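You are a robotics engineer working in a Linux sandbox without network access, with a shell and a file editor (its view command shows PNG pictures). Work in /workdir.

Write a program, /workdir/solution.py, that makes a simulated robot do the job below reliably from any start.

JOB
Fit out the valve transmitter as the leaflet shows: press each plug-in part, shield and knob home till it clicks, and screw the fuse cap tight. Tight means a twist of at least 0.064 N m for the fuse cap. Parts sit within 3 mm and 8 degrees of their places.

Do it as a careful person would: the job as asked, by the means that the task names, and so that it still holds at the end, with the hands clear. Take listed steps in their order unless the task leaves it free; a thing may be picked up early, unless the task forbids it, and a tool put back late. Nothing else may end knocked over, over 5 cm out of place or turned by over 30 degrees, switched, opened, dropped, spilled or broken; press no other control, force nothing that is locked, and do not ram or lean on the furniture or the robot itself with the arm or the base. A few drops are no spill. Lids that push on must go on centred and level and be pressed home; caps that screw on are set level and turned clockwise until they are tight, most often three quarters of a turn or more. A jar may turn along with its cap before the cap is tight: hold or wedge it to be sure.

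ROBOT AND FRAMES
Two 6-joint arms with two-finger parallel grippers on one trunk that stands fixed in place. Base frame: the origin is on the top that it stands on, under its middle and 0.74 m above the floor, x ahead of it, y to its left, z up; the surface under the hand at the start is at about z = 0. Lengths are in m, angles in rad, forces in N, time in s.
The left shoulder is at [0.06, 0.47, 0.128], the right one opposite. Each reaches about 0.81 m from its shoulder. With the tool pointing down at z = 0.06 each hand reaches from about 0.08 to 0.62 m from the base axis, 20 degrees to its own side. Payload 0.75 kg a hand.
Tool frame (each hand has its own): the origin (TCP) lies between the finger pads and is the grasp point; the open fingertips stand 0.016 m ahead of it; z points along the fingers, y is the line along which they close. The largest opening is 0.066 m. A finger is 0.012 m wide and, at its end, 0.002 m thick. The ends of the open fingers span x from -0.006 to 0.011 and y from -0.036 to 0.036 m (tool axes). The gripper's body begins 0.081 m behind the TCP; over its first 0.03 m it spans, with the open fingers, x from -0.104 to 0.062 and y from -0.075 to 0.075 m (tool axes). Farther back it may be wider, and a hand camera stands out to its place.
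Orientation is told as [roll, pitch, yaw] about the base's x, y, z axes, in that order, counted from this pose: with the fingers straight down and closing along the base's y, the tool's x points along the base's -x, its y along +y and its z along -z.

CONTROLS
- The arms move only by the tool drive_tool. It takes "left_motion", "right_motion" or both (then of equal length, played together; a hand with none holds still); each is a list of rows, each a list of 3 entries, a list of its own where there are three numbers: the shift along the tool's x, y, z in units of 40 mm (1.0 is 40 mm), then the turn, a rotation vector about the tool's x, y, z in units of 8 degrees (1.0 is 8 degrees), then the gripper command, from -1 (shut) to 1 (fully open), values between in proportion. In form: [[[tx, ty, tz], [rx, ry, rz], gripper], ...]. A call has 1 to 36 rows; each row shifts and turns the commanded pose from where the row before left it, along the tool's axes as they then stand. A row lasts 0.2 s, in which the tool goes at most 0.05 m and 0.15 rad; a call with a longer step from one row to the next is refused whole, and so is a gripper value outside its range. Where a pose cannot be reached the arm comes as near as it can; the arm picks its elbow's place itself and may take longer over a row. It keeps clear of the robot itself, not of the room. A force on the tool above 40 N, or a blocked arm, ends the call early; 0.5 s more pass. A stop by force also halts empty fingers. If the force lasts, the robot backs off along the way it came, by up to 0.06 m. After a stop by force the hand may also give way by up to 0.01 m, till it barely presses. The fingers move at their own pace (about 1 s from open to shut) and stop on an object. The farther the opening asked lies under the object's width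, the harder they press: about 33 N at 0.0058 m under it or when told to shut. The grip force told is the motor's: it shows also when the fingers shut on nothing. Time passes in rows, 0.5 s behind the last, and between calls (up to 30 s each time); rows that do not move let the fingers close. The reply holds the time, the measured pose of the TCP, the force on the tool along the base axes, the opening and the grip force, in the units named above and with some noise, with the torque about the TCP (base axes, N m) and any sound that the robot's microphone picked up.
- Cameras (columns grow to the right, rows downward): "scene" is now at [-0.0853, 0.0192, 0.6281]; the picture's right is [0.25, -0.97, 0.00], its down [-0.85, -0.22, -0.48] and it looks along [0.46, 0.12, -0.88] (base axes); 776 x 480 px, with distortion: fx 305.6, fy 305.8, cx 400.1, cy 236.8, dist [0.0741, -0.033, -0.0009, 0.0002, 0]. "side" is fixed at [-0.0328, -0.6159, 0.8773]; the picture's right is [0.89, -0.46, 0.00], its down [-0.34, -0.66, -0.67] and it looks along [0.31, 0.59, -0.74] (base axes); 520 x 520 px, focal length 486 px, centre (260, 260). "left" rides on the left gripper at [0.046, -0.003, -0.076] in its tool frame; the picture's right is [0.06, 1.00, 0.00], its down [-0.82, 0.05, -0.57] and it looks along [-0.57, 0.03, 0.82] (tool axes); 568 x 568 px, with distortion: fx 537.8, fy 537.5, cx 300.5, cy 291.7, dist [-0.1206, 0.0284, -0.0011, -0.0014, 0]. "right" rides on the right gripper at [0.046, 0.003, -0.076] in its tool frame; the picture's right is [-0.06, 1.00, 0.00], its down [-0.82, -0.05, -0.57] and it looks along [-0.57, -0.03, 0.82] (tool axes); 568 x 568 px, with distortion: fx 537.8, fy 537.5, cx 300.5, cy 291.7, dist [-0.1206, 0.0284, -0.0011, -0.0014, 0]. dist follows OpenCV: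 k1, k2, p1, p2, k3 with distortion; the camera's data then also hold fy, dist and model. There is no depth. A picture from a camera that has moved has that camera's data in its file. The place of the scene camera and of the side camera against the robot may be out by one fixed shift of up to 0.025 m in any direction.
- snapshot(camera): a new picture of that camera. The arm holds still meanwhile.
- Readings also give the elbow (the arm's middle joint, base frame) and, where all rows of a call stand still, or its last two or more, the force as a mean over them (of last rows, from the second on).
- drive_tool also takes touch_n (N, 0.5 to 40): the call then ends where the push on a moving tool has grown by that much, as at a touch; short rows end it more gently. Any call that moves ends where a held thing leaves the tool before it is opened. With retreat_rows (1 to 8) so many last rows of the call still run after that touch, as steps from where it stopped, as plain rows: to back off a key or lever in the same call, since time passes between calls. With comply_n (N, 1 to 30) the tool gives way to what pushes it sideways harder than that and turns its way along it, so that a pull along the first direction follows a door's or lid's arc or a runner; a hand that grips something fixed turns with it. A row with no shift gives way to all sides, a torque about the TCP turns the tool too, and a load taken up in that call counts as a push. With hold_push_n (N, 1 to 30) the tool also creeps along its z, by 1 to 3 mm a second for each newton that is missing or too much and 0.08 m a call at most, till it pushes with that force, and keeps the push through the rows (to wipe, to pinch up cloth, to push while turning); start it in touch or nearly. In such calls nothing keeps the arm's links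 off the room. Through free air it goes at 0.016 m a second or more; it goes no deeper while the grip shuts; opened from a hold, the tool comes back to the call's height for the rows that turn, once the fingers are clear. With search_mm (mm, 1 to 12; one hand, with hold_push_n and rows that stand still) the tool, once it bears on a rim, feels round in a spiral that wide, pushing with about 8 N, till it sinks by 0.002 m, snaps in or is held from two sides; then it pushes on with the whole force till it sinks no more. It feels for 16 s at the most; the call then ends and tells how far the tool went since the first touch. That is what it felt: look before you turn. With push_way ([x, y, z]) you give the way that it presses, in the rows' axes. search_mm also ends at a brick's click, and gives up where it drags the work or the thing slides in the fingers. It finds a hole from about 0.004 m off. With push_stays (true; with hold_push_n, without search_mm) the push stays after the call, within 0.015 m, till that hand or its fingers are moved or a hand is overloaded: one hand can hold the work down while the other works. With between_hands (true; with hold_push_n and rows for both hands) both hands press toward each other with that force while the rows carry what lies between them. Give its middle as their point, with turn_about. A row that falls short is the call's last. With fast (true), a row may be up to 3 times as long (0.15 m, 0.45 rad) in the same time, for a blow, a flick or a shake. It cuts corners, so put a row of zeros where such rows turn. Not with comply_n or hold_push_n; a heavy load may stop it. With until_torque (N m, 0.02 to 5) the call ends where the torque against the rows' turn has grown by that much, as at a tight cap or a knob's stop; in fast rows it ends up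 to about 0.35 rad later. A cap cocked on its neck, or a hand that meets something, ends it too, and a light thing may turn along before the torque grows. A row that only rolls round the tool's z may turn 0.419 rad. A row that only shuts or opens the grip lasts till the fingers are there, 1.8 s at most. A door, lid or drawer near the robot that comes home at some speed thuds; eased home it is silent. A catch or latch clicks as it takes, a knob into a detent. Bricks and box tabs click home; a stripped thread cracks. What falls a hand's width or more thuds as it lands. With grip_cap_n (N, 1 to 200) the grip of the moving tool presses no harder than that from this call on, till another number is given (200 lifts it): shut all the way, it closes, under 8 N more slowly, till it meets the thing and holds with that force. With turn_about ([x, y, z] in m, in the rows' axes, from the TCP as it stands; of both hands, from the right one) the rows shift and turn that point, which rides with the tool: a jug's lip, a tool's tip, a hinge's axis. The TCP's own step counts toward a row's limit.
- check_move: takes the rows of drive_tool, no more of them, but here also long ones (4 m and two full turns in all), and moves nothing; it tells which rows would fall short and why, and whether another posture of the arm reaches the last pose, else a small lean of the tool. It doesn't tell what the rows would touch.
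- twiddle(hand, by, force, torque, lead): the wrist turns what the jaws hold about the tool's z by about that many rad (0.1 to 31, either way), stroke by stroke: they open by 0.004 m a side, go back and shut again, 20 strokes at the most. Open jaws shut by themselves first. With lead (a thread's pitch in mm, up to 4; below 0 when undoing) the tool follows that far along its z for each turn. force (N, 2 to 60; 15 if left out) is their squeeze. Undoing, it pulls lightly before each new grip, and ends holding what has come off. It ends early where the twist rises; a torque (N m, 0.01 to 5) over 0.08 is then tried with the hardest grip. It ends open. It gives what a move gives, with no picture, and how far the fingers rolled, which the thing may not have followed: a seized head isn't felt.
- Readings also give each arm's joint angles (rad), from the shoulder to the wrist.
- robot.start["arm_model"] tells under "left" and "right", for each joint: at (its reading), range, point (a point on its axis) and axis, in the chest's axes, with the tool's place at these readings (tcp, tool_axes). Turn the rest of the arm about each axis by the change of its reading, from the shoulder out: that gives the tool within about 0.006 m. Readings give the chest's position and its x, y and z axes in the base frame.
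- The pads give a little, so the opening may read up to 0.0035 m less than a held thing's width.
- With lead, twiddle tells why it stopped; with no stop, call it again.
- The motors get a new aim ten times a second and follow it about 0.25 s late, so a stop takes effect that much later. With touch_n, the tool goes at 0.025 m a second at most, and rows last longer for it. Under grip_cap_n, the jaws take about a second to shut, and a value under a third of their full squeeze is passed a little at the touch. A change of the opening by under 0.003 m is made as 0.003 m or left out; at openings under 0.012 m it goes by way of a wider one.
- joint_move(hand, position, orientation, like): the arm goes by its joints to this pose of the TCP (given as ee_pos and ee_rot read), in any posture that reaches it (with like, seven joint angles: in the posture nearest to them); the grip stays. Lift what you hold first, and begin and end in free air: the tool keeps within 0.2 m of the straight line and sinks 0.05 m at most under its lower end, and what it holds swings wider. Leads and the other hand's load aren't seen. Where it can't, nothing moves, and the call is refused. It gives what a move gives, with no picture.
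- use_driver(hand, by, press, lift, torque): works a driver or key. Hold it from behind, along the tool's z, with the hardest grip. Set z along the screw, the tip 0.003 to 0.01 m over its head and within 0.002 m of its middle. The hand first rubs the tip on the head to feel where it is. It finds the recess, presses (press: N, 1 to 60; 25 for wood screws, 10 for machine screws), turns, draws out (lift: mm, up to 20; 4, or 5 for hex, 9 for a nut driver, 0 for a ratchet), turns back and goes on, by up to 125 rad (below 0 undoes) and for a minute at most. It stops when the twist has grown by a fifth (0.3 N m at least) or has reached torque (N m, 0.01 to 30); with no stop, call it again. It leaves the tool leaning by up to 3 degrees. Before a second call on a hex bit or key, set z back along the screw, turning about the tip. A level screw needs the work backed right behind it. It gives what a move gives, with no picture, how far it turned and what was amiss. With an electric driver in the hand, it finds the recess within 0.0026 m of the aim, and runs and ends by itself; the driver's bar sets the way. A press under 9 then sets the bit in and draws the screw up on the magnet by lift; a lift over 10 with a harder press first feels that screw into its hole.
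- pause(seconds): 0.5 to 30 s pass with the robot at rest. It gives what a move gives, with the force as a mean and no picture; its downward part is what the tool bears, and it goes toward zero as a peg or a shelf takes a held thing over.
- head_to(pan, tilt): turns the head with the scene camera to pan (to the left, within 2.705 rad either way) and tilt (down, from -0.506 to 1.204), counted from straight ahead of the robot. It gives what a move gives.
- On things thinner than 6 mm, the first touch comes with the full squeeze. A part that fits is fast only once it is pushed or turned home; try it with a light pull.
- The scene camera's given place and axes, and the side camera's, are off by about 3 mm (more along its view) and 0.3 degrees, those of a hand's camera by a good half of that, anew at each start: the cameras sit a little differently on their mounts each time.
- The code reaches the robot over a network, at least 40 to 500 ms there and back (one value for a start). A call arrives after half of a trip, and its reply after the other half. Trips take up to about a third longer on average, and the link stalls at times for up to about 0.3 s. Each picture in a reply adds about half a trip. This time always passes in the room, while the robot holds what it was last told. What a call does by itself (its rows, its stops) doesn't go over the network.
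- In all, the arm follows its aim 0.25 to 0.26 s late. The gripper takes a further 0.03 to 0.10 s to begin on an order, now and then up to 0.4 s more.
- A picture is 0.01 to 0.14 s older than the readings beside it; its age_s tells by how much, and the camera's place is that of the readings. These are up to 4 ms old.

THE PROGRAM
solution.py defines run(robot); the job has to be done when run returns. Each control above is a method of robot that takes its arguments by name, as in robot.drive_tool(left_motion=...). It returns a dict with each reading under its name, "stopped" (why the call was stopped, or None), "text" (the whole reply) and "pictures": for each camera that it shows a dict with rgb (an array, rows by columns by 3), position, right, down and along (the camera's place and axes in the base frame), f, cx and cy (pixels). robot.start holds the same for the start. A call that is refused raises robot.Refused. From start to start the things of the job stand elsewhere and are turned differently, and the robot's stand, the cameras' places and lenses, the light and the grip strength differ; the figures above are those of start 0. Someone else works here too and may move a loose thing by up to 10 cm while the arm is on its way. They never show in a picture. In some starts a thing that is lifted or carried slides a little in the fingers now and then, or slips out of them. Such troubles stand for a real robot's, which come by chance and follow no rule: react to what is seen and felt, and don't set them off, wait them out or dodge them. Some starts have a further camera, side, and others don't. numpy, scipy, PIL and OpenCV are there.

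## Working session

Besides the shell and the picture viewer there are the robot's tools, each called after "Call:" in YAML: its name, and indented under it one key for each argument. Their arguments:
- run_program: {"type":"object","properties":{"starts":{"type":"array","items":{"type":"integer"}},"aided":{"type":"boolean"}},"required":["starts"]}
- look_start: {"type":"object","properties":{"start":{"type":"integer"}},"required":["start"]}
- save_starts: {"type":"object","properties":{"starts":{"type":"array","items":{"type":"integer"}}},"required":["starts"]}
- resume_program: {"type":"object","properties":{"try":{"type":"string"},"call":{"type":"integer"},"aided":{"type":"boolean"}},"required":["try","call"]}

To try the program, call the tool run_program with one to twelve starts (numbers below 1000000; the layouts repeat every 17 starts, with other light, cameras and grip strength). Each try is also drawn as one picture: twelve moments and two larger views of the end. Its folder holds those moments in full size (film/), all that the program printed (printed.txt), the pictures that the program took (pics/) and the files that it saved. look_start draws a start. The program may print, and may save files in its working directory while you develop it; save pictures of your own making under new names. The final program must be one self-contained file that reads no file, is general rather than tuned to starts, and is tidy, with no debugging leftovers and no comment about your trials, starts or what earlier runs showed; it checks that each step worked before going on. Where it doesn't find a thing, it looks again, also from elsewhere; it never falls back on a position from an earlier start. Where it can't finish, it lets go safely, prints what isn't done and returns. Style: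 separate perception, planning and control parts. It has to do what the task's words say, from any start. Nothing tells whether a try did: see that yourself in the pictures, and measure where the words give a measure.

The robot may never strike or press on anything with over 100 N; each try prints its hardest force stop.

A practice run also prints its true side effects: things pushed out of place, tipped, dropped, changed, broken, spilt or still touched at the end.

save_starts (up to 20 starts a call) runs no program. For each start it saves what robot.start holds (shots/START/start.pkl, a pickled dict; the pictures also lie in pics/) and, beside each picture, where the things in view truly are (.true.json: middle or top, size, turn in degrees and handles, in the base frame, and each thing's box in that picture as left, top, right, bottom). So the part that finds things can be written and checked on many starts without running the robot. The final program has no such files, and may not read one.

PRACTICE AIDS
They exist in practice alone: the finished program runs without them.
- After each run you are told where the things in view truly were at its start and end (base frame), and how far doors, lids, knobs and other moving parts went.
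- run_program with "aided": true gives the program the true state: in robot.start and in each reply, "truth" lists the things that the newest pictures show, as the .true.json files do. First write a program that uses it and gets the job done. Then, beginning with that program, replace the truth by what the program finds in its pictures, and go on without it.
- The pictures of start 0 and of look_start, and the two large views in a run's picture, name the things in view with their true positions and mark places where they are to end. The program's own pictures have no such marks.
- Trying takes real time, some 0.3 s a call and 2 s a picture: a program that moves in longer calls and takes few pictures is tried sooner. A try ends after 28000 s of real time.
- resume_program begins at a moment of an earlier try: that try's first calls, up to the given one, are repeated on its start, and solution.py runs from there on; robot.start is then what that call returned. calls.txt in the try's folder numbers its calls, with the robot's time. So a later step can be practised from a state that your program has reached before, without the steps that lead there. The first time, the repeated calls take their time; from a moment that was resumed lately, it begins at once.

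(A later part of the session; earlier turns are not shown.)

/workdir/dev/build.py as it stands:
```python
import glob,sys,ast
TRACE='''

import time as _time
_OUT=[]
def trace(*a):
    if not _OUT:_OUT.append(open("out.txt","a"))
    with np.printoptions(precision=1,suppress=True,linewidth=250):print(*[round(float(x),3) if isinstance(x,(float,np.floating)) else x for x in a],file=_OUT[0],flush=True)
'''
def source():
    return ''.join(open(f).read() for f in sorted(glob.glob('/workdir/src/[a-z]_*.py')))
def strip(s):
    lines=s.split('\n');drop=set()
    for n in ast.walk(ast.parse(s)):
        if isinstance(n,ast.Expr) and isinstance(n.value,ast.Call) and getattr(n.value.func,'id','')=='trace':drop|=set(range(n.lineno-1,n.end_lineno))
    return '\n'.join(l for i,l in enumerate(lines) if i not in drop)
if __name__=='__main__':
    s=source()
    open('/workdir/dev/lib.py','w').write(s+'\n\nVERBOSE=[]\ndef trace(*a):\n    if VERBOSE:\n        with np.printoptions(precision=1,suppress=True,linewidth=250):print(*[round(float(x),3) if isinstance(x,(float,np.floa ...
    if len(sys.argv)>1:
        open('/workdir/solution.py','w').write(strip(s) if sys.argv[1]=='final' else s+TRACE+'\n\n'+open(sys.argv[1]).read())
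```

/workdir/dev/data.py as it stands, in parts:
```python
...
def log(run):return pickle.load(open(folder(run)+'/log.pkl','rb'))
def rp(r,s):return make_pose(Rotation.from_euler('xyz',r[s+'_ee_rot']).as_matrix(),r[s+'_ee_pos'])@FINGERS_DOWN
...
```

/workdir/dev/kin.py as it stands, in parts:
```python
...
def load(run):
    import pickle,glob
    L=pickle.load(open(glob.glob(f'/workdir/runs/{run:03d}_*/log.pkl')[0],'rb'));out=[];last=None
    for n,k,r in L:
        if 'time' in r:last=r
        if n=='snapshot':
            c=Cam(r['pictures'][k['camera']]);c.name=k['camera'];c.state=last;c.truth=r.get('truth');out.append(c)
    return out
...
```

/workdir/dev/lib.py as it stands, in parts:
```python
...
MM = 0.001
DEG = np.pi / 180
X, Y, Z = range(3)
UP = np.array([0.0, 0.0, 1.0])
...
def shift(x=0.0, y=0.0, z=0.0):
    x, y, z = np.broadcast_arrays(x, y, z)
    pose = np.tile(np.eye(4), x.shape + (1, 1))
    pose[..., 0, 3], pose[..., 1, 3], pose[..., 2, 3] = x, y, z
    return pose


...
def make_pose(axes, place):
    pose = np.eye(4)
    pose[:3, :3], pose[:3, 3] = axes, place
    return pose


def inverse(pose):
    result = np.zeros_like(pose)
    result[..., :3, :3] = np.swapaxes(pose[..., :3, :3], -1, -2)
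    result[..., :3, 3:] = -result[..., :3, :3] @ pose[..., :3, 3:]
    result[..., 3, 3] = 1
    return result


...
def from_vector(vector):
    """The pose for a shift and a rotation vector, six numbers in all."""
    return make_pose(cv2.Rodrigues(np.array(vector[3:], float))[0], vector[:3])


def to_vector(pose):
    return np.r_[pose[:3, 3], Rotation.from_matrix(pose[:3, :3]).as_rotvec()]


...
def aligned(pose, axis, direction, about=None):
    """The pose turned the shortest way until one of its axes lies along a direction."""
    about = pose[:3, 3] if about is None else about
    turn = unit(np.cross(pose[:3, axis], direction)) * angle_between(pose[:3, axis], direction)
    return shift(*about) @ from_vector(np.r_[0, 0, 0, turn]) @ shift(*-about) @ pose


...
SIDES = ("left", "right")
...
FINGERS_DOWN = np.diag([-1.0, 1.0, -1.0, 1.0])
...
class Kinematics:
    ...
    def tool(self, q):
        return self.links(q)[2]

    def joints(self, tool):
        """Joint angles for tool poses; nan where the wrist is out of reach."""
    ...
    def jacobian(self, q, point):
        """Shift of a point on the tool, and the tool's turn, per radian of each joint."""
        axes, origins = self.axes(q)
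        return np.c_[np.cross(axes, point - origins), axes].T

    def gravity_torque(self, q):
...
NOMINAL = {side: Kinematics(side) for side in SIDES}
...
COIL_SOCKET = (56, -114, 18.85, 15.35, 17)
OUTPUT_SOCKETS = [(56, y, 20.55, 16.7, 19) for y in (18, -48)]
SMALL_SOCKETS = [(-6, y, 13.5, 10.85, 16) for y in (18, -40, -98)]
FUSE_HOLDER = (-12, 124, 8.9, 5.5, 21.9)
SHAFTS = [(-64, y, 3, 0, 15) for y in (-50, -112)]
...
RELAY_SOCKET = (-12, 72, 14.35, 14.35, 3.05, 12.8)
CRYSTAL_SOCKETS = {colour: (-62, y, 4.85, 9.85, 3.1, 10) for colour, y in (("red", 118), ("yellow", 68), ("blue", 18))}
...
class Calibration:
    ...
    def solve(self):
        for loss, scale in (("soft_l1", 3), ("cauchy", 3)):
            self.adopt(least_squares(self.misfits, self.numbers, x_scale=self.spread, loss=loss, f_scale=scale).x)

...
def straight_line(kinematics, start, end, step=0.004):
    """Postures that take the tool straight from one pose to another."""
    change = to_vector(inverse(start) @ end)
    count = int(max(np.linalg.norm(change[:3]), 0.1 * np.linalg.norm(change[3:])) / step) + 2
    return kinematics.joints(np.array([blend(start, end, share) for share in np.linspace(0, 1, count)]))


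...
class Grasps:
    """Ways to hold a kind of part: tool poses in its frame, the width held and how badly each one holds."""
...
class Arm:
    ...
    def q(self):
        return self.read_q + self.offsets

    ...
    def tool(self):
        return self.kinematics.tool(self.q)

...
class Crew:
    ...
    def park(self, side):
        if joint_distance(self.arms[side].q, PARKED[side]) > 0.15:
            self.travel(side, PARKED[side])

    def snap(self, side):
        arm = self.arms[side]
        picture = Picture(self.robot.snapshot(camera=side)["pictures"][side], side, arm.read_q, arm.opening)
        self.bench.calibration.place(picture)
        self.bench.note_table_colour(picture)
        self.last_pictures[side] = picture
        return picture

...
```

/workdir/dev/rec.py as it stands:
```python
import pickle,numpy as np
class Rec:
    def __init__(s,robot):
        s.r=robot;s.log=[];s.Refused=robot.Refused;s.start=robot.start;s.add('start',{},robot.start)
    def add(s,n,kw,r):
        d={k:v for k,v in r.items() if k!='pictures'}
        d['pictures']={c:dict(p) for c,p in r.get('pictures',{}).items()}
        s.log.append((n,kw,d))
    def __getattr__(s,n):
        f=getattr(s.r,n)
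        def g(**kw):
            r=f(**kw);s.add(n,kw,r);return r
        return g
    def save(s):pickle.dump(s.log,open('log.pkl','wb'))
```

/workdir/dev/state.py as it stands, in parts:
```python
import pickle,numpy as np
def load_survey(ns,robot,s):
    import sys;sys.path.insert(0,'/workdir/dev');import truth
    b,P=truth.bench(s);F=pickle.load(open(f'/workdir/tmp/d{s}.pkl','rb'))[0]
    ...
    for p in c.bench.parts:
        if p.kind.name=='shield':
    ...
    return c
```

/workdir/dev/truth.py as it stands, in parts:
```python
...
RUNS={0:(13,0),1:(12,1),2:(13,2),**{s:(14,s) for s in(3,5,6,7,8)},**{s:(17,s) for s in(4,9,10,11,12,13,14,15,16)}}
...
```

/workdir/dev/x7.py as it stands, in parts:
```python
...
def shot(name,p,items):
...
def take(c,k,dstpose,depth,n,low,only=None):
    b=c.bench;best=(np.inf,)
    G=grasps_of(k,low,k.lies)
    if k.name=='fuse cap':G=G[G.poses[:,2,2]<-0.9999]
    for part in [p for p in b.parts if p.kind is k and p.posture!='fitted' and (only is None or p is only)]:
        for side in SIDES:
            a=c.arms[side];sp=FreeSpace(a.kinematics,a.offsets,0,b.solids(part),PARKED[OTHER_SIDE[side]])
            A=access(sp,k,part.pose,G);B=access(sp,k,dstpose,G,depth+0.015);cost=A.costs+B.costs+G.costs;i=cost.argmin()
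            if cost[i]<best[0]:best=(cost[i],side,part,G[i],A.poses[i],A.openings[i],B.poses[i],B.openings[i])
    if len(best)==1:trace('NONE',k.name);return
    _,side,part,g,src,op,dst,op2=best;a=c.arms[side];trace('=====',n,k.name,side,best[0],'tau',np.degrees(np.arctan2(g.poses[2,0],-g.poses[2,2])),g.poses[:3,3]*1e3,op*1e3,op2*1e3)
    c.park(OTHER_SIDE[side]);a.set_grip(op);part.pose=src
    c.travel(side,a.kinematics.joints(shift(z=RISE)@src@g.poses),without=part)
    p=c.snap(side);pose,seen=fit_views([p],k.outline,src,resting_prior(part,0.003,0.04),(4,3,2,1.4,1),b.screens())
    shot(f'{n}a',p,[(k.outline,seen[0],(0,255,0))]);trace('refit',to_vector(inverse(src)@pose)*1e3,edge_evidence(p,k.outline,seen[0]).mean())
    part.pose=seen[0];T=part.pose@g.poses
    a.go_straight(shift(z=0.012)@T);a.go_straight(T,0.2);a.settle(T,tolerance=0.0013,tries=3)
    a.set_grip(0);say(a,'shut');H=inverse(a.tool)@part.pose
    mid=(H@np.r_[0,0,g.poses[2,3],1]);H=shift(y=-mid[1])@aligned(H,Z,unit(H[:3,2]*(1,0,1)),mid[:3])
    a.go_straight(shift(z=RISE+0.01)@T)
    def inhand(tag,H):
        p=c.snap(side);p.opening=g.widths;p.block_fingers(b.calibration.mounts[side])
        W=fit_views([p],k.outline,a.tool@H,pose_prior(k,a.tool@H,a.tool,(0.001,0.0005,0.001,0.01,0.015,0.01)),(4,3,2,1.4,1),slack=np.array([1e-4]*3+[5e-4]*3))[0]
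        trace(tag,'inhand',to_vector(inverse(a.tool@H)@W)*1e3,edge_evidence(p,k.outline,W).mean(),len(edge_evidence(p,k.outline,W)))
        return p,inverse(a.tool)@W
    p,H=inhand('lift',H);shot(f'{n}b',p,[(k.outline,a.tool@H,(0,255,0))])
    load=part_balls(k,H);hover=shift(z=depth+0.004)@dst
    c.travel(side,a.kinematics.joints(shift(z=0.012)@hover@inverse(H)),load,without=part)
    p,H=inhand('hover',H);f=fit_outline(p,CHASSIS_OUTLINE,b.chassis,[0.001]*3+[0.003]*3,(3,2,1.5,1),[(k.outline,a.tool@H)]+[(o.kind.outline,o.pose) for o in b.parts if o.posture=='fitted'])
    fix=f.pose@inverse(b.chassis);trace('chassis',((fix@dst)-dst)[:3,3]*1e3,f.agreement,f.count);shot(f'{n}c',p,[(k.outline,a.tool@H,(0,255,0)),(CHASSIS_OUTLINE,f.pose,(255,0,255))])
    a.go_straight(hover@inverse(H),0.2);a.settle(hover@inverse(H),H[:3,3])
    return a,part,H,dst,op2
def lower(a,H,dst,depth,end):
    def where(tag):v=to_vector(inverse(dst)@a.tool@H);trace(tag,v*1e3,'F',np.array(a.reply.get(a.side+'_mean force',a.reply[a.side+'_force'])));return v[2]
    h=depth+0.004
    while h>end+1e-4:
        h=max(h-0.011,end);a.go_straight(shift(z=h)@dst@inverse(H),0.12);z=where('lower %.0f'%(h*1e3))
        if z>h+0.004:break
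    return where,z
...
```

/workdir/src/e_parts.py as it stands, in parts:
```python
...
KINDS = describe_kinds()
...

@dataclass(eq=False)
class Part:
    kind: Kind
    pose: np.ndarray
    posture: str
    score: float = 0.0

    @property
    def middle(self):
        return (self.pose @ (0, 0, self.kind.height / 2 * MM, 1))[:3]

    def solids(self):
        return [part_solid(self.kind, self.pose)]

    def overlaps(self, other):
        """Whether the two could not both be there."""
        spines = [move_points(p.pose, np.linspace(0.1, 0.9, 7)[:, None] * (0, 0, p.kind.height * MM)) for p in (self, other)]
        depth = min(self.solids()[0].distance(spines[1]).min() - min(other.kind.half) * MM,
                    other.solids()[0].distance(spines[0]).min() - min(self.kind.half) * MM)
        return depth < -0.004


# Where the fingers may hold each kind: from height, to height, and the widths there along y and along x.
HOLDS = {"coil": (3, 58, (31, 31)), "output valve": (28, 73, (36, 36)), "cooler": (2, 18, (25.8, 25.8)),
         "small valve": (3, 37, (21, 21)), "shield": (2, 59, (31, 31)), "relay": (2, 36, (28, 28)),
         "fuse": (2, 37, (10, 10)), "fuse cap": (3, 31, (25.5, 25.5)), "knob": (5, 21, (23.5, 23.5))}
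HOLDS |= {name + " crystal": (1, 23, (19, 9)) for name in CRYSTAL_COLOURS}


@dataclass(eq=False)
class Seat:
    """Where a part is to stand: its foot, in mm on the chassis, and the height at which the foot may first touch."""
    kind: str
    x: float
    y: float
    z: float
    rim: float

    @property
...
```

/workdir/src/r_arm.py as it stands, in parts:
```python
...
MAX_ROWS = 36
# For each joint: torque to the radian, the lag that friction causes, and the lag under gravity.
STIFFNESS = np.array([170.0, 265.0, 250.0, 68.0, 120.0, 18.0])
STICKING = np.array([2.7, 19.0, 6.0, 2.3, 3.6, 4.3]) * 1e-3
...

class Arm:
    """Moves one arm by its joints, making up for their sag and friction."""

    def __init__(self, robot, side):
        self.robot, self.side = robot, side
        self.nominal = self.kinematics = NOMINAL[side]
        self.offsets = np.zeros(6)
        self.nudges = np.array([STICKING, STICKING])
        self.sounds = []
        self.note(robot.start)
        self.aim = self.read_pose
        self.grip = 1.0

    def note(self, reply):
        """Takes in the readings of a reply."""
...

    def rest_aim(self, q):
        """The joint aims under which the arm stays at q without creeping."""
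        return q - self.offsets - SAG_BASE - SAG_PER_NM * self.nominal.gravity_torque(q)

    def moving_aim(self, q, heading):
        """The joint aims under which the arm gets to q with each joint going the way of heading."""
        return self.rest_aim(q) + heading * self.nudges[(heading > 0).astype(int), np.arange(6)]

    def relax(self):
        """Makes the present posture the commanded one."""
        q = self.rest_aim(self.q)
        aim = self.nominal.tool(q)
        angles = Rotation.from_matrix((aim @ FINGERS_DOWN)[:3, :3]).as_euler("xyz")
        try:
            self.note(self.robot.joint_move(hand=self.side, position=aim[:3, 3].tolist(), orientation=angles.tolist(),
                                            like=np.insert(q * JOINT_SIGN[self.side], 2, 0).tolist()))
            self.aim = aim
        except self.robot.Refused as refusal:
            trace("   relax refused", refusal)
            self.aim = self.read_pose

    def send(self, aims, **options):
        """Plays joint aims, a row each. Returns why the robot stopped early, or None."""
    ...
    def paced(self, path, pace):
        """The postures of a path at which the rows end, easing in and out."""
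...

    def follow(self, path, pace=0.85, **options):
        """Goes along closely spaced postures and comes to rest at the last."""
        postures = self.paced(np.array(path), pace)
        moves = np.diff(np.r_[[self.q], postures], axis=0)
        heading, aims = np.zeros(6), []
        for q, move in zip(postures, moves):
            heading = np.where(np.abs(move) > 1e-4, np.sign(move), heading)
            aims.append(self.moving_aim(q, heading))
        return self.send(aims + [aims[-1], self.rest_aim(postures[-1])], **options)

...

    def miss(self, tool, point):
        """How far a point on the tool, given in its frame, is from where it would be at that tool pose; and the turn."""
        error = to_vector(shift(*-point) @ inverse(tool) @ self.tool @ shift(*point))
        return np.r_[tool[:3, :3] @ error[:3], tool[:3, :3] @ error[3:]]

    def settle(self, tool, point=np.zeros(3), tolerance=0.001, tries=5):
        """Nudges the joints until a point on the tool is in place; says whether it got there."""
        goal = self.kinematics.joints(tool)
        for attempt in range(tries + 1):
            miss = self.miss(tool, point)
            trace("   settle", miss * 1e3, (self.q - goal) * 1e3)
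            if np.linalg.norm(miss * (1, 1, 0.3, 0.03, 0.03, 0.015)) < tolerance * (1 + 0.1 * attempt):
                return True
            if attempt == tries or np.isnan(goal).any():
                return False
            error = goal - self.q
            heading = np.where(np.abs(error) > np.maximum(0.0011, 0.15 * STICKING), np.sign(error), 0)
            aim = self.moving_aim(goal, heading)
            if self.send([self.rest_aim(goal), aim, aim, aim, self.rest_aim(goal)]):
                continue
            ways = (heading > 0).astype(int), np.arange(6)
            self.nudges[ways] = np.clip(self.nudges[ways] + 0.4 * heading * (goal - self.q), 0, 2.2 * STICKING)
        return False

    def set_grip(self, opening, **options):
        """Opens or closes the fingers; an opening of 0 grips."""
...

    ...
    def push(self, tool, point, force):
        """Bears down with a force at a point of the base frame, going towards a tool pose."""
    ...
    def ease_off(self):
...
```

View /workdir/tmp/a.png

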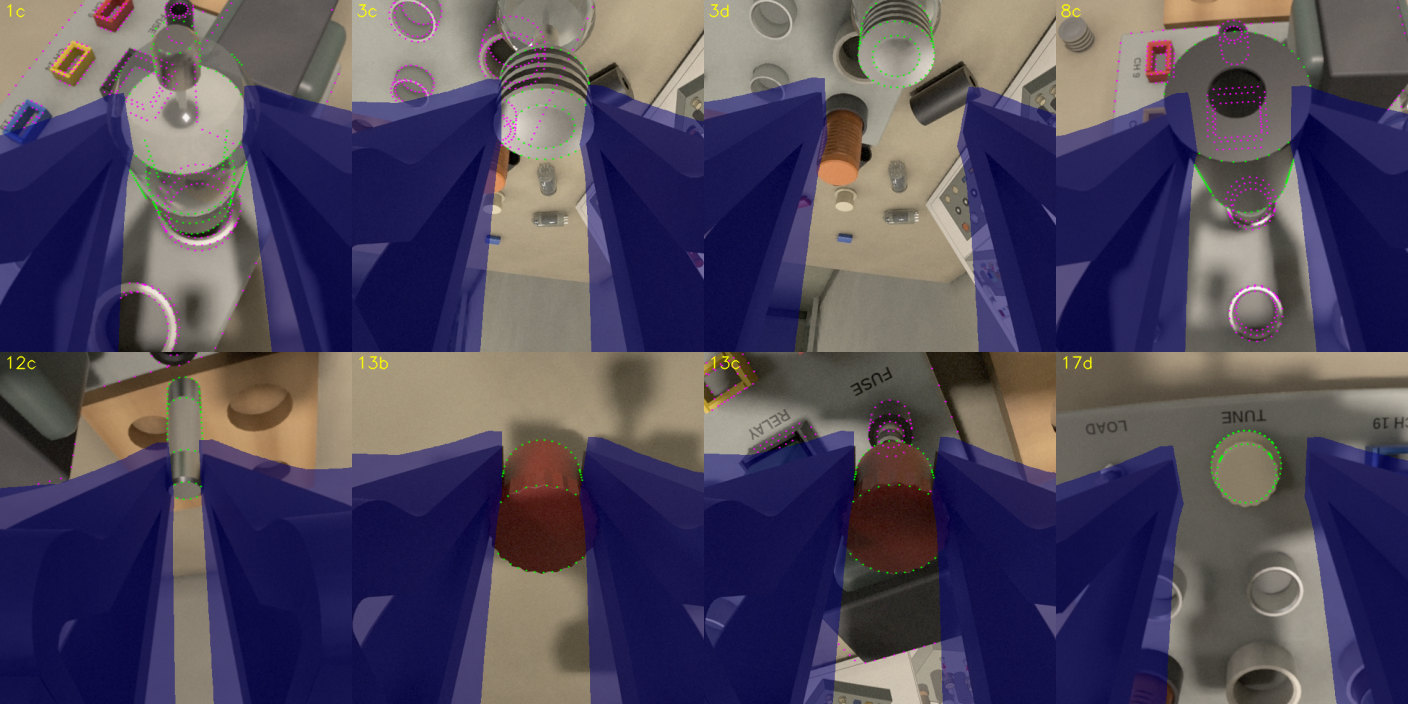

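View /workdir/tmp/b.png

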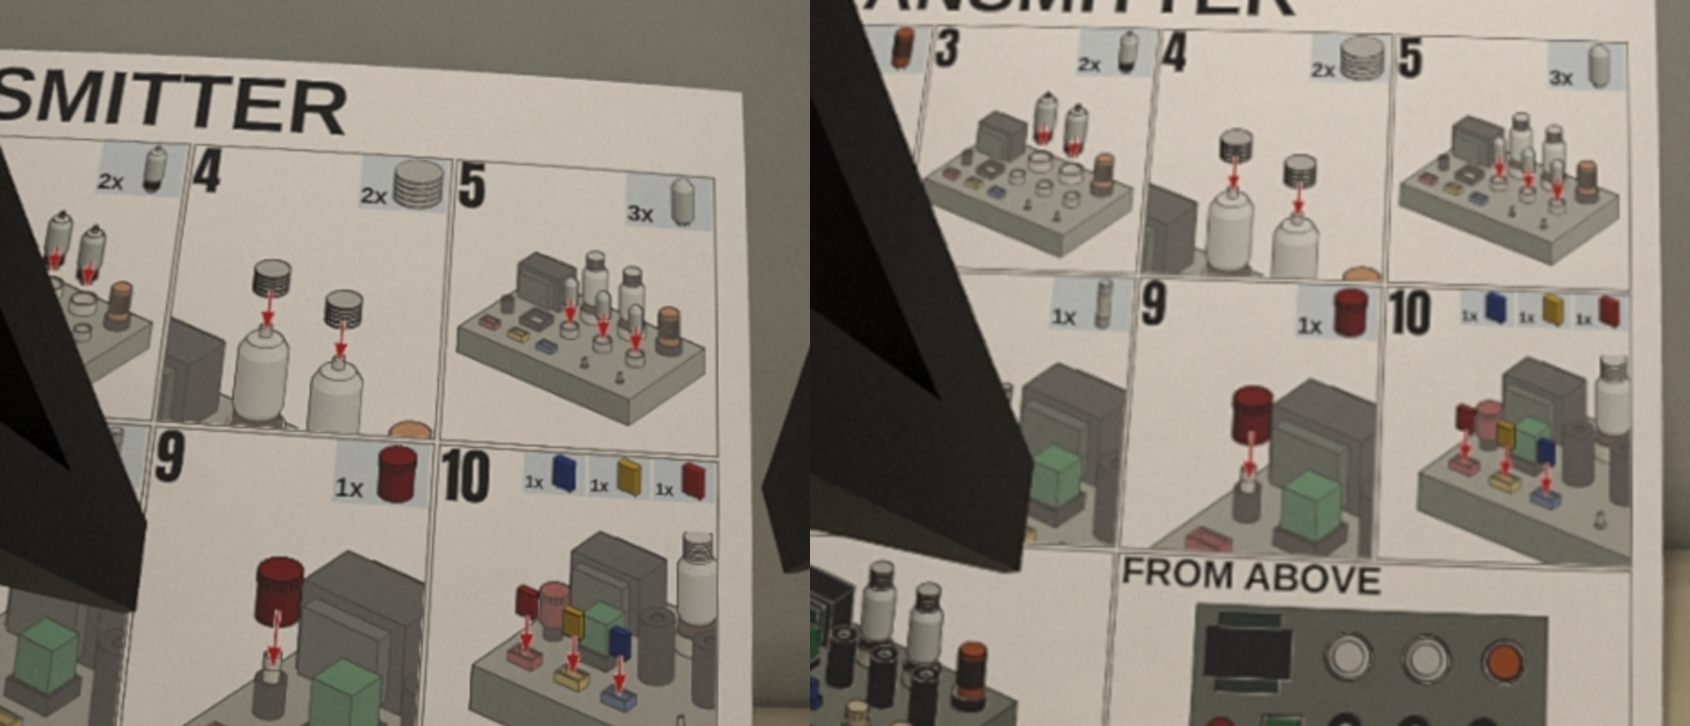

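```bash
cd /workdir/dev; export OMP_NUM_THREADS=1 OPENBLAS_NUM_THREADS=1; cat > t21.py <<'E'
from truth import *
np.set_printoptions(precision=1,suppress=True,linewidth=200)
def calls(run):
    L=log(run);aim={s:rp(L[0][2],s) for s in SIDES};q={s:NOMINAL[s].joints(aim[s]) for s in SIDES};out=[]
    for n,k,r in L[1:]:
        if 'time' not in r:continue
        q0=dict(q);q={s:NOMINAL[s].joints(rp(r,s)) for s in SIDES}
        if n=='joint_move':aim[k['hand']]=make_pose(Rotation.from_euler('xyz',k['orientation']).as_matrix(),k['position'])@FINGERS_DOWN
        if n=='drive_tool':
            for s in SIDES:
                if s+'_motion' in k:
                    A=[]
                    for t,w,g in k[s+'_motion']:aim[s]=aim[s]@from_vector(np.r_[np.array(t)*0.04,np.array(w)*8*DEG]);A.append(aim[s])
                    out.append(dict(side=s,aims=NOMINAL[s].joints(np.array(A)),q0=q0[s],q=q[s],stopped=r['stopped'] or 'out of reach' in r['text'],r=r,k=k))
    return out
if __name__=='__main__':
  D=[]
  for s in RUNS:
    for c in calls(RUNS[s]):
        A=c['aims']
        if len(A)<5 or c['stopped'] or np.abs(A[-2]-A[-3]).max()>1e-4:continue
        D.append((s,c['side'],A[-2]-c['q'],np.sign(A[-2]-A[-1]),NOMINAL[c['side']].gravity_torque(c['q']),np.abs(A[-3]-A[-5]),c['q']))
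  pickle.dump(D,open('/workdir/tmp/fr.pkl','wb'));print(len(D))
E
python t21.py; cat > t22.py <<'E'
from truth import *
np.set_printoptions(precision=2,suppress=True,linewidth=200)
D=pickle.load(open('/workdir/tmp/fr.pkl','rb'));g=np.array([d[0]*2+(d[1]=='right') for d in D]);lag,h,tg,v,q=(np.array([d[i] for d in D]) for i in range(2,7))
for j in range(6):
    m=v[:,j]>0.01;X=np.c_[np.ones(len(h)),tg[:,j],h[:,j],h[:,j]*abs(tg[:,j]),h[:,j]*v[:,j]][m];y=lag[m,j]*1e3;c=np.linalg.lstsq(X,y,rcond=None)[0];r=y-X@c
    per=[];r2=[]
    for k in np.unique(g):
        mm=g[m]==k;cc=np.linalg.lstsq(X[mm][:,[0,2]],r[mm],rcond=None)[0];per.append(cc);r2+=list(r[mm]-X[mm][:,[0,2]]@cc)
    print(j,m.sum(),c,'tg',tg[:,j].mean().round(2),tg[:,j].std().round(2),'res',r.std().round(2),'per-arm sd',np.std(per,0),'res2',np.std(r2).round(2))
    if j in(1,2):print(np.array(per).T)
E
python t22.py; grep "settle" ../runs/018_start7/out.txt | sed -n 1,40p | cut -c1-110
```

```text
902
0 738 [-0.03 -0.    2.64  0.    3.62] tg 0.0 0.0 res 4.04 per-arm sd [1.83 1.03] res2 3.47
1 682 [-2.42 -2.94  9.17  1.42 20.49] tg 5.07 2.55 res 4.46 per-arm sd [1.72 1.28] res2 3.96
[[-2.66 -1.64  0.4  -0.03 -0.78 -1.86 -1.05  1.06  2.32 -0.54 -1.52 -3.28  0.82  0.95 -0.6   1.42  0.37  2.87  2.67  4.4   0.4   1.19  2.54 -0.98 -1.26 -0.01  1.06 -1.67  2.48 -0.78 -1.05 -1.72
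  -1.36  0.25]
 [ 1.45 -2.44 -3.08  0.88 -0.39  0.01 -0.08  0.88  0.95  0.99  1.56 -0.18 -2.73 -0.25  0.8  -0.02  0.95 -0.14 -0.12  2.58  2.55 -2.01  0.23  0.5   0.2  -0.16 -0.8  -1.57 -0.96  0.75 -0.49  0.46
  -0.23  0.26]]
2 726 [10.47 -4.16 -1.56  2.19  6.71] tg 3.8 0.24 res 7.37 per-arm sd [3.08 1.85] res2 6.47
[[ 0.24  3.51  1.22 -0.21  1.27 -0.22  2.36 -1.75 -0.95 -0.63 -0.01  4.73  3.24  0.1  -0.28  1.96  2.72 -5.31 -5.15 -9.14  0.1  -0.34 -6.96 -2.96  4.75  1.71 -1.09  2.36 -0.87 -1.24  2.92  3.53
   0.24 -1.38]
 [ 0.67 -0.42 -2.28  0.45  2.26 -0.85 -1.53  1.36  1.02 -0.41  0.74 -4.81 -2.25  2.77  2.74 -0.01 -0.69  1.58  2.25  2.66  0.79 -1.02  3.43  0.06 -0.02  1.2  -1.06 -4.24  0.06  0.32 -0.78 -1.62
  -1.36 -0.69]]
3 738 [  0.11 -11.4    1.35   1.8   12.73] tg -0.02 0.27 res 4.08 per-arm sd [1.07 0.8 ] res2 3.86
4 763 [-0.13 -5.68  3.05  2.24  1.79] tg -0.01 0.26 res 4.54 per-arm sd [1.62 0.89] res2 4.15
5 847 [ -0.18 -25.94   3.07  19.1    3.73] tg -0.0 0.02 res 5.57 per-arm sd [1.67 1.03] res2 5.22
   settle [-1.3  1.8 -1.3  8.9  5.4 -2.9] [-1.   4.7  2.4  4.3  2.2 -2.3]
   settle [-0.2  0.5  0.9  1.  -3.3 -2.7] [-1.9 -5.3  1.   3.9  1.6 -3. ]
   settle [  2.    0.8   3.3   0.1 -10.1  -1.1] [ 1.8 -4.4 -3.5  9.5  1.2 -1.6]
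   settle [ 0.1  1.6  0.6  1.5 -3.6 -1.7] [ 1.4 -5.6  7.2  0.2  0.4  5.4]
   settle [ 0.4  0.6  1.  -0.5 -3.1 -0.5] [ 1.  -3.1  2.5 -0.1 -0.   3.2]
   settle [ 0.4  0.8  0.5  4.4 -2.9  4.5] [ -0.8   0.8  -1.9   5.3  -0.  -10.9]
   settle [-0.5 -1.4  0.1 -5.8 -6.4  2.1] [ 1.2 -6.1  6.1 -8.4 -1.6 -0.7]
   settle [ 0.2 -1.   0.4 -7.1 -4.4  4.4] [  0.8   0.4  -6.8 -10.    5.6   5.2]
   settle [-0.7 -1.   0.8  0.1  1.4 -2.3] [-1.9 -1.9  0.   0.3  3.3 -0.3]
   settle [ 1.3  0.7 -0.6  1.5 -2.7  4.8] [ 1.   0.2  1.4  4.1 -2.6 -3.2]
   settle [-0.1  1.  -0.8  5.   1.   0. ] [ 0.1  0.4  0.8  2.4  3.3 -0.2]
   settle [-3.  -0.4 -1.3  1.3  4.  -9.4] [ 0.5  0.2  5.5  7.9 -0.1  5.2]
   settle [-2.8 -0.2 -1.2  3.3  8.7 -4.4] [-0.1 -0.5  4.8  9.2 -0.9 -3.4]
   settle [-1.7  0.1 -1.   3.4  0.3 -3.1] [ 1.  -1.3  5.2  3.7 -4.2  3.8]
   settle [-1.7  0.1 -1.   2.4  3.3  1.2] [ 1.5 -1.   5.4  2.8 -4.  -0.5]
   settle [ 0.6 -0.7 -0.2 -2.9 -0.8 -1.5] [-0.7 -0.7  0.  -5.9 -0.8  5.1]
   settle [-2.4 -0.8 -1.5 -2.6  3.3 -0.5] [ 0.9 -1.8  8.2  2.5 -2.7 -2.8]
   settle [-2.2 -0.7 -1.2 -3.2  1.8  0.2] [ 1.2 -2.3  7.6  1.4 -3.2 -2.6]
   settle [ 0.1 -0.2  0.7 -0.2 -5.1  4.8] [-1.1 -1.9  0.5  1.   1.  -7.8]
   settle [-0.4 -0.3  0.5  1.6 -1.3 -3.5] [ 1.2 -4.   5.3  2.3 -5.5 -0.5]
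   settle [-0.7 -0.6 -2.6  2.2  3.8 -3. ] [-1.7  5.6  0.6 -0.6 -1.7  4.4]
   settle [ 0.9  0.4  0.4 -4.6  2.9  4. ] [ 3.7 -1.7 -0.1 -4.  -2.3  0. ]
   settle [-1.8 -0.4 -2.   1.7  2.   2.6] [ 0.2 -1.6 10.4  1.6 -7.9 -2.7]
   settle [ 0.3  0.2  0.   1.7 -2.1 -2.6] [-0.4 -0.7  0.6  1.2 -2.4  1.8]
   settle [-1.2 -0.8  1.4  2.9 -3.7  0.3] [ 1.8 -9.7 11.  -1.1 -6.   0.5]
   settle [-0.2 -0.9  1.6  4.8 -8.7 -0.3] [  1.4 -11.8  12.9  -4.1 -10.3   0.4]
   settle [-2.8 -0.9 -4.4 -1.3  9.8 -0.1] [ -1.   11.   10.3  -0.  -11.6   2.3]
   settle [-1.1 -0.5 -0.7  2.3 -4.2 -1.2] [-1.3 -4.6  7.  -0.3 -6.9  2. ]
   settle [-2.4  1.  -2.7 -0.9  0.2  4.2] [ 4.1  1.6  5.8  0.3 -6.4 -1. ]
   settle [-2.1  0.1 -1.5 -0.8  1.  -0.3] [ 3.4 -2.5  9.2 -1.3 -6.   3.7]
   settle [-1.4  1.6  0.9  4.1 -0.3  0.7] [ 2.7 -0.1 -1.3  0.6 -2.5  2. ]
   settle [-1.4 -0.6  0.1 -4.3 -0.8  1.2] [ 2.7 -2.3  2.5 -3.8  3.1  2.3]
   settle [-1.3  1.  -0.   3.4 -2.7  1.1] [ 3.2 -2.8  6.6 -1.6 -8.3  1.5]
   settle [-0.1  1.5  3.6  5.9 -5.1  0.1] [ 2.2 -2.5 -5.3 -3.3 -0.1  2.6]
   settle [ 0.8 -1.5 -0.2 -2.1  4.  -0.5] [-1.2  5.6 -8.1 -3.8  5.7  1.3]
   settle [ 0.6 -0.3 -0.6  1.1  0.   4.3] [-0.8  3.  -2.6  1.3 -0.1 -5.8]
   settle [ 1.2 -0.4  0.1 -0.  -0.7 -2. ] [ 1.4  3.2 -5.1  0.5  1.5  3.3]
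   settle [ 1.4 -0.6 -0.1 -1.1 -2.3 -2.1] [ 1.   2.8 -3.8  1.2 -1.3  2.8]
   settle [ 0.2  0.7 -1.1  4.1  2.2  5. ] [ 1.   2.8 -0.6  0.8  2.4 -4.3]
```

```bash
cd /workdir/dev; export OMP_NUM_THREADS=1 OPENBLAS_NUM_THREADS=1; cat > t22.py <<'E'
from truth import *
np.set_printoptions(precision=2,suppress=True,linewidth=200)
D=pickle.load(open('/workdir/tmp/fr.pkl','rb'));g=np.array([d[0]*2+(d[1]=='right') for d in D]);lag,h,tg,v,q=(np.array([d[i] for d in D]) for i in range(2,7))
J=np.array([NOMINAL[d[1]].jacobian(d[6],NOMINAL[d[1]].tool(d[6])[:3,3]) for d in D]);Ji=np.linalg.inv(J);y=lag*1e3
def design(F):
    X=np.zeros((len(D),6,6*len(F)))
    for i,f in enumerate(F):
        for j in range(6):X[:,j,j*len(F)+i]=f[:,j]
    return X
def gls(X,y,W,pr=1e-3):
    A=np.einsum('nij,nik,nkl->jl',X,W,X,optimize=True)+np.eye(X.shape[2])*pr;return np.linalg.solve(A,np.einsum('nij,nik,nk->j',X,W,y,optimize=True))
one=np.ones_like(h);slow=v<0.004
def weights(sr,sj):
    C=Ji@np.diag([.05]*3+[sr**2]*3)@Ji.transpose(0,2,1)+np.einsum('ni,ij->nij',np.array(sj)**2+slow*np.array([3,12,6,3,3,4])**2,np.eye(6));return np.linalg.inv(C)
W=weights(5,[.8,1.5,1.2,1.2,1.2,2])
X=design([one,tg,h,h*abs(tg),h*v]);c=gls(X,y,W);print(c.reshape(6,-1));r=y-X@c
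ok=~slow[:,:3].any(1)
e=np.einsum('nij,nj->ni',J,r);print('cart',e[ok].std(0))
X2=design([one,h]);per=[];r2=r.copy()
for k in np.unique(g):
    m=g==k;cc=gls(X2[m],r[m],W[m],0.1);per.append(cc);r2[m]-=X2[m]@cc
print('per arm sd',np.std(per,0).reshape(6,2).T);print(np.array(per)[:,[2,3,4,5]].T.round(1))
e=np.einsum('nij,nj->ni',J,r2);print('cart',e[ok].std(0),'chi',np.einsum('ni,nij,nj->n',r2,W,r2).mean());same=(g[1:]==g[:-1]);print('autocorr',[np.corrcoef(e[1:,i][same],e[:-1,i][same])[0,1].round(2) for i in range(6)])
E
python t22.py
```

```text
[[  0.09   0.     2.55   0.     5.82]
 [ -2.87  -2.82   8.44   1.58  26.73]
 [  1.58  -2.05   6.01   0.36  14.17]
 [ -0.24 -10.58   1.32   3.6    4.17]
 [  0.24  -5.57   3.24  -0.96  10.95]
 [  0.06 -23.29   3.25  -5.11   5.73]]
cart [0.88 0.9  1.36 2.58 2.99 2.44]
per arm sd [[0.84 1.19 2.12 1.44 1.56 0.66]
 [0.53 1.06 0.98 0.91 0.8  0.44]]
[[-1.5 -0.3  1.4  0.6 -0.7 -2.3  0.6  0.5  1.2  0.5 -1.3 -2.   1.4 -0.6 -0.9  0.7  0.7  1.   1.1  3.3  0.1 -0.3  0.3 -0.9 -0.7 -0.4  1.2 -0.8  2.6 -0.8 -0.4  0.4 -0.8 -0.6]
 [ 1.1 -2.3 -2.1  0.3 -0.9  0.4  0.8  0.9  1.4  0.4  1.2  0.2 -2.2 -0.7  0.1 -0.1  0.7 -0.2 -0.1  1.7  1.2 -1.2 -0.4  0.2  0.5 -1.  -0.6 -0.2 -1.   1.9 -0.9  0.8 -0.8  0.8]
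 [ 0.   0.9 -1.2 -0.5  1.8 -0.1 -1.8 -1.3 -0.9 -2.   0.3  2.8  1.7  2.2  1.3  2.1  2.1 -2.3 -2.7 -7.2  0.3  0.9 -3.5 -1.9  3.7  1.9 -0.5  0.6 -1.3 -1.4  2.5  1.2  0.7 -0.2]
 [ 0.   0.1 -0.4  0.   0.8 -0.5 -0.7  1.2  0.7 -0.4  0.1 -2.9 -1.5  1.   1.1  0.7  0.8  0.1  0.6  1.7 -0.  -0.   1.7 -0.2 -0.3  1.2 -1.  -1.5 -0.2  0.7 -1.2  0.6 -0.7 -1.3]]
cart [0.69 0.72 1.2  3.01 3.18 2.47] chi 7.968332953142381
autocorr [np.float64(0.1), np.float64(0.19), np.float64(0.03), np.float64(0.23), np.float64(0.17), np.float64(0.14)]
```

```bash
cd /workdir && python - <<'E'
s=open('src/r_arm.py').read()
def rep(a,b):
    global s
    assert a in s,a
    s=s.replace(a,b,1)
i=s.index('# For each joint');j=s.index('class Arm')
s=s[:i]+'''# For each joint: torque to the radian, its lag at rest and through friction, and how far these vary between arms.
STIFFNESS = np.array([170.0, 265.0, 250.0, 68.0, 120.0, 18.0])
LAGS = np.array([(0, -3.1, 4.9, 0, 0, 0), (2.6, 8.4, 6.2, 1.8, 3.0, 3.2)]) * 1e-3
LAG_SPREAD = np.array([(1, 1.3, 2.2, 1.5, 1.5, 0.7), (0.6, 1.3, 1.2, 0.9, 0.8, 0.5)]) * 1e-3
STICKING_PER_NM = np.array([0, 1.58, 0.36, 2.0, 0, 0]) * 1e-3
SAG_SHARE = 0.73


'''+s[j:]
rep("        self.nudges = np.array([STICKING, STICKING])\n","        self.lags, self.lag_doubt = LAGS.copy(), np.diag(LAG_SPREAD.ravel() ** 2)\n")
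i=s.index('    def rest_aim');j=s.index('    def relax')
s=s[:i]+'''    def joint_aim(self, q, heading=0.0, exerted=0.0):
        """The aims under which the arm is at q, with the joints going the ways of heading and exerting torques."""
        weight = self.nominal.gravity_torque(q)
        sticking = self.lags[1] + STICKING_PER_NM * np.abs(weight - exerted)
        return q - self.offsets + self.lags[0] + (exerted - SAG_SHARE * weight) / STIFFNESS + heading * sticking

    def learn_lags(self, aim, heading):
        """Refines the lags from where a slow, free move has left the joints."""
        effect = np.c_[np.eye(6), np.diag(heading)]
        wobble = 0.004 * np.linalg.inv(self.kinematics.jacobian(self.q, self.tool[:3, 3]))[:, 3:]
        noise = wobble @ wobble.T + np.diag(0.0018 ** 2 + (2 * LAGS[1] * (heading == 0)) ** 2)
        surprise = aim - self.joint_aim(self.q, heading)
        weight = np.linalg.inv(effect @ self.lag_doubt @ effect.T + noise)
        if surprise @ weight @ surprise < 60:
            gain = self.lag_doubt @ effect.T @ weight
            self.lags += (gain @ surprise).reshape(2, 6)
            self.lag_doubt += 0.02 * np.diag(LAG_SPREAD.ravel() ** 2) - gain @ effect @ self.lag_doubt

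'''+s[j:]
s=s.replace('self.rest_aim(','self.joint_aim(').replace('self.moving_aim(','self.joint_aim(')
i=s.index('    def follow');j=s.index('    def miss')
s=s[:i]+'''    def follow(self, path, pace=0.85, learn=False):
        """Goes along closely spaced postures and comes to rest at the last."""
        postures = self.paced(np.array(path), pace)
        moves = np.diff(np.r_[[self.q], postures], axis=0)
        heading, aims = np.zeros(6), []
        for q, move in zip(postures, moves):
            heading = np.where(np.abs(move) > 1e-4, np.sign(move), heading)
            aims.append(self.joint_aim(q, heading))
        stopped = self.send(aims + [aims[-1], self.joint_aim(postures[-1])])
        if learn and not stopped:
            self.learn_lags(aims[-1], heading)
        return stopped

    def go_straight(self, tool, pace=0.4, learn=False):
        path = straight_line(self.kinematics, self.tool, tool)
        if np.isnan(path).any():
            return "out of reach"
        return self.follow(path, pace, learn)

'''+s[j:]
i=s.index('            heading = np.where(np.abs(error)');j=s.index('        return False\n\n    def set_grip')
s=s[:i]+'''            heading = np.where(np.abs(error) > np.maximum(0.0011, 0.25 * LAGS[1]), np.sign(error), 0)
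            rest, aim = self.joint_aim(goal), self.joint_aim(goal, heading)
            if not self.send([aim, aim, aim, rest]):
                self.learn_lags(aim, heading)
'''+s[j:]
rep("self.joint_aim(q, heading) - force * jacobian[Z] / STIFFNESS, 2)","self.joint_aim(q, heading, -force * jacobian[Z]), 2)")
open('src/r_arm.py','w').write(s)
s=open('src/e_parts.py').read()
i=s.index('@dataclass(eq=False)\nclass Seat:')
s=s[:i]+'''@dataclass(eq=False)
class Seat:
    """Where a part is to stand, in mm on the chassis: its foot, and the foot's height at the rim it has to pass."""
    kind: str
    x: float
    y: float
    z: float
    rim: float
    clear: float = 0        # the height of whatever the part has to be lowered over first
    clicks: bool = True

    @property
    def depth(self):
        return (self.rim - self.z) * MM

    @property
    def lift(self):
        """How far above the seat the part is free to move sideways."""
        return (max(self.rim + KINDS[self.kind].pins, self.clear) - self.z) * MM

    def pose(self, chassis):
        return chassis @ shift(self.x * MM, self.y * MM, self.z * MM)


def leaflet_steps():
    """The seats in the order in which the leaflet fills them."""
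    def inside(kind, socket, clicks=True):
        return Seat(kind, *socket[:2], KINDS[kind].pins - 1, socket[-1], clicks=clicks)

    seats = [inside("coil", COIL_SOCKET)] + [inside("output valve", socket) for socket in OUTPUT_SOCKETS]
    seats += [Seat("cooler", *socket[:2], 93.5, 103.3, clicks=False) for socket in OUTPUT_SOCKETS]
    seats += [inside("small valve", socket) for socket in SMALL_SOCKETS]
    seats += [Seat("shield", *socket[:2], -1, socket[-1], 54) for socket in SMALL_SOCKETS]
    seats += [inside("relay", RELAY_SOCKET), inside("fuse", FUSE_HOLDER, False)]
    seats += [Seat("fuse cap", *FUSE_HOLDER[:2], 12, FUSE_HOLDER[-1], 38, False)]
    seats += [inside(colour + " crystal", socket) for colour, socket in CRYSTAL_SOCKETS.items()]
    return seats + [Seat("knob", *shaft[:2], 4.6, shaft[-1]) for shaft in SHAFTS]
'''
open('src/e_parts.py','w').write(s)
s=open('dev/x7.py').read()
i=s.index('def lower(');s=s[:i]
s=s.replace("a.go_straight(shift(z=0.012)@T);a.go_straight(T,0.2);","a.go_straight(shift(z=0.012)@T,0.3,True);a.go_straight(T,0.2,True);").replace("a.go_straight(hover@inverse(H),0.2);a.settle(hover@inverse(H),H[:3,3])","a.go_straight(hover@inverse(H),0.2,True)")
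s=s.replace("if k.name=='fuse cap':G=G[G.poses[:,2,2]<-0.9999]","if k.name=='fuse cap':G=Grasps((shift(z=0.024)@FINGERS_DOWN)[None],np.array([0.0255]),np.array([1.]))")
s+='''
def where(a,H,dst,tag):v=to_vector(inverse(dst)@a.tool@H);trace(tag,v*1e3,'F',np.array(a.reply.get(a.side+'_mean force',a.reply[a.side+'_force'])));return v[2]
def sink(a,H,dst,depth,clicks,most=12):
    a.sounds=[];at=lambda z:shift(z=z)@dst@inverse(H)
    a.go_straight(at(depth+0.003),0.15,True);a.settle(at(depth+0.003),H[:3,3]);where(a,H,dst,'hover')
    a.go_straight(at(depth-0.003),0.1);z=where(a,H,dst,'enter');F=0;free=z<depth-0.0015
    while not any('snap' in s for s in a.sounds):
        if z<0.0015 and not clicks or F>(28 if z<0.0035 else most):break
        if free and z>0.004:a.go_straight(at(max(z-0.009,0.001)),0.12)
        else:a.push(at(z-0.0015),dst[:3,3],F)
        z0,z=z,where(a,H,dst,'free' if free and z>0.004 else 'push %d'%F)
        if z0-z<0.001:F+=3;free=False
    a.ease_off();return where(a,H,dst,'eased')
def do(c,seat,n):
    b=c.bench;k=KINDS[seat.kind]
    low=seat.depth/MM+2 if k.name in('coil','output valve','small valve','relay','fuse') or 'crystal' in k.name else 3
    r=take(c,k,seat.pose(b.chassis),seat.lift,n,low)
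    if r is None:return
    a,part,H,dst,op2=r
    z=sink(a,H,dst,seat.depth,seat.clicks,6 if k.name in('cooler','fuse cap') else 12)
    if k.name=='fuse cap':
        a.note(c.robot.twiddle(hand=a.side,by=3.0,force=15,lead=2.0));trace(a.reply['text']);where(a,H,dst,'tw');shot('tw1',c.snap(a.side),[])
        for i in range(2):a.note(c.robot.twiddle(hand=a.side,by=12.0,force=25,lead=2.0,torque=0.1));trace(a.reply['text'][:400]);where(a,H,dst,'tw');shot('tw%d'%(i+2),c.snap(a.side),[])
        a.relax()
    a.set_grip(op2);part.pose=dst;part.posture='fitted'
    a.go_straight(shift(z=0.04)@a.tool)
    p=c.snap(a.side);shot(f'{n}d',p,[(k.outline,dst,(0,255,0))])
    if k.name=='cooler':
        a.set_grip(0.006);T=shift(z=0.018+0.016)@aligned(shift(*dst[:3,3])@make_pose(a.tool[:3,:3],np.zeros(3)),Z,-UP)@shift(x=-0.003);H=inverse(T)@dst
        a.go_straight(shift(z=0.012)@T,0.3,True);a.settle(shift(z=0.012)@T);a.go_straight(shift(z=0.001)@T,0.1);z=where(a,H,dst,'top')
        for F in(2,5,8,11,14,17,20,24):a.push(shift(z=-0.0005)@a.tool,dst[:3,3],F);where(a,H,dst,'toppush %d'%F)
        a.ease_off();a.go_straight(shift(z=0.03)@a.tool)
def run(robot):
    robot=Rec(robot)
    try:
        c=state.load_survey(globals(),robot,7);S=leaflet_steps()
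        for n in STEPS:
            try:do(c,S[n],n)
            except Trouble as e:trace('TROUBLE',e);break
        for s in SIDES:c.park(s)
    finally:robot.save()
STEPS=[1,3,12,13]
'''
open('dev/x7.py','w').write(s)
E
python dev/build.py dev/x7.py
```

```text
(no output)
```

Call:
resume_program:
  try: "runs/014_start7"
  call: 111

```text
start 7: the program ran to its end; ended at 572 s after 117 calls; force stops 0; side effects: none; picture: runs/019_start7/film.png
truly, at the start (base frame, m): anode cooler middle [0.193, 0.178, 0.009], turned -111.0 degrees; anode cooler middle [0.593, 0.36, 0.009], turned -121.0 degrees; cartridge fuse middle [0.262, -0.468, 0.019], turned 165.0 degrees; output valve middle [0.488, 0.125, 0.018], turned -31.0 degrees; output valve middle [0.179, 0.001, 0.018], turned 17.0 degrees; tank coil middle [0.131, 0.261, 0.015], turned -173.0 degrees; antenna relay middle [0.516, 0.403, 0.014], turned 135.0 degrees; small valve middle [0.494, -0.251, 0.01], turned -154.0 degrees; valve shield middle [0.425, -0.234, 0.016], turned -110.0 degrees; small valve middle [0.53, -0.342, 0.01], turned 113.0 degrees; valve shield middle [0.147, -0.296, 0.016], turned 89.0 degrees; small valve middle [0.345, -0.432, 0.01], turned 2.0 degrees; valve shield middle [0.492, -0.108, 0.016], turned 57.0 degrees; red crystal middle [0.384, -0.357, 0.005], turned -50.0 degrees; yellow crystal middle [0.143, -0.193, 0.005], turned -105.0 degrees; blue crystal middle [0.465, -0.451, 0.005], turned 93.0 degrees
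truly, at the end (base frame, m): anode cooler middle [0.193, 0.178, 0.009], turned -111.0 degrees; anode cooler middle [0.404, 0.008, 0.153], turned -171.0 degrees; cartridge fuse middle [0.336, 0.114, 0.069], turned -15.0 degrees; output valve middle [0.488, 0.125, 0.018], turned -31.0 degrees; output valve middle [0.404, 0.008, 0.102], turned -93.0 degrees; tank coil middle [0.131, 0.261, 0.015], turned -173.0 degrees; antenna relay middle [0.516, 0.403, 0.014], turned 135.0 degrees; small valve middle [0.494, -0.251, 0.01], turned -154.0 degrees; valve shield middle [0.425, -0.234, 0.016], turned -110.0 degrees; small valve middle [0.53, -0.342, 0.01], turned 113.0 degrees; valve shield middle [0.147, -0.296, 0.016], turned 89.0 degrees; small valve middle [0.345, -0.432, 0.01], turned 2.0 degrees; valve shield middle [0.492, -0.108, 0.016], turned 57.0 degrees; red crystal middle [0.384, -0.357, 0.005], turned -50.0 degrees; yellow crystal middle [0.143, -0.193, 0.005], turned -105.0 degrees; blue crystal middle [0.465, -0.451, 0.005], turned 93.0 degrees
```

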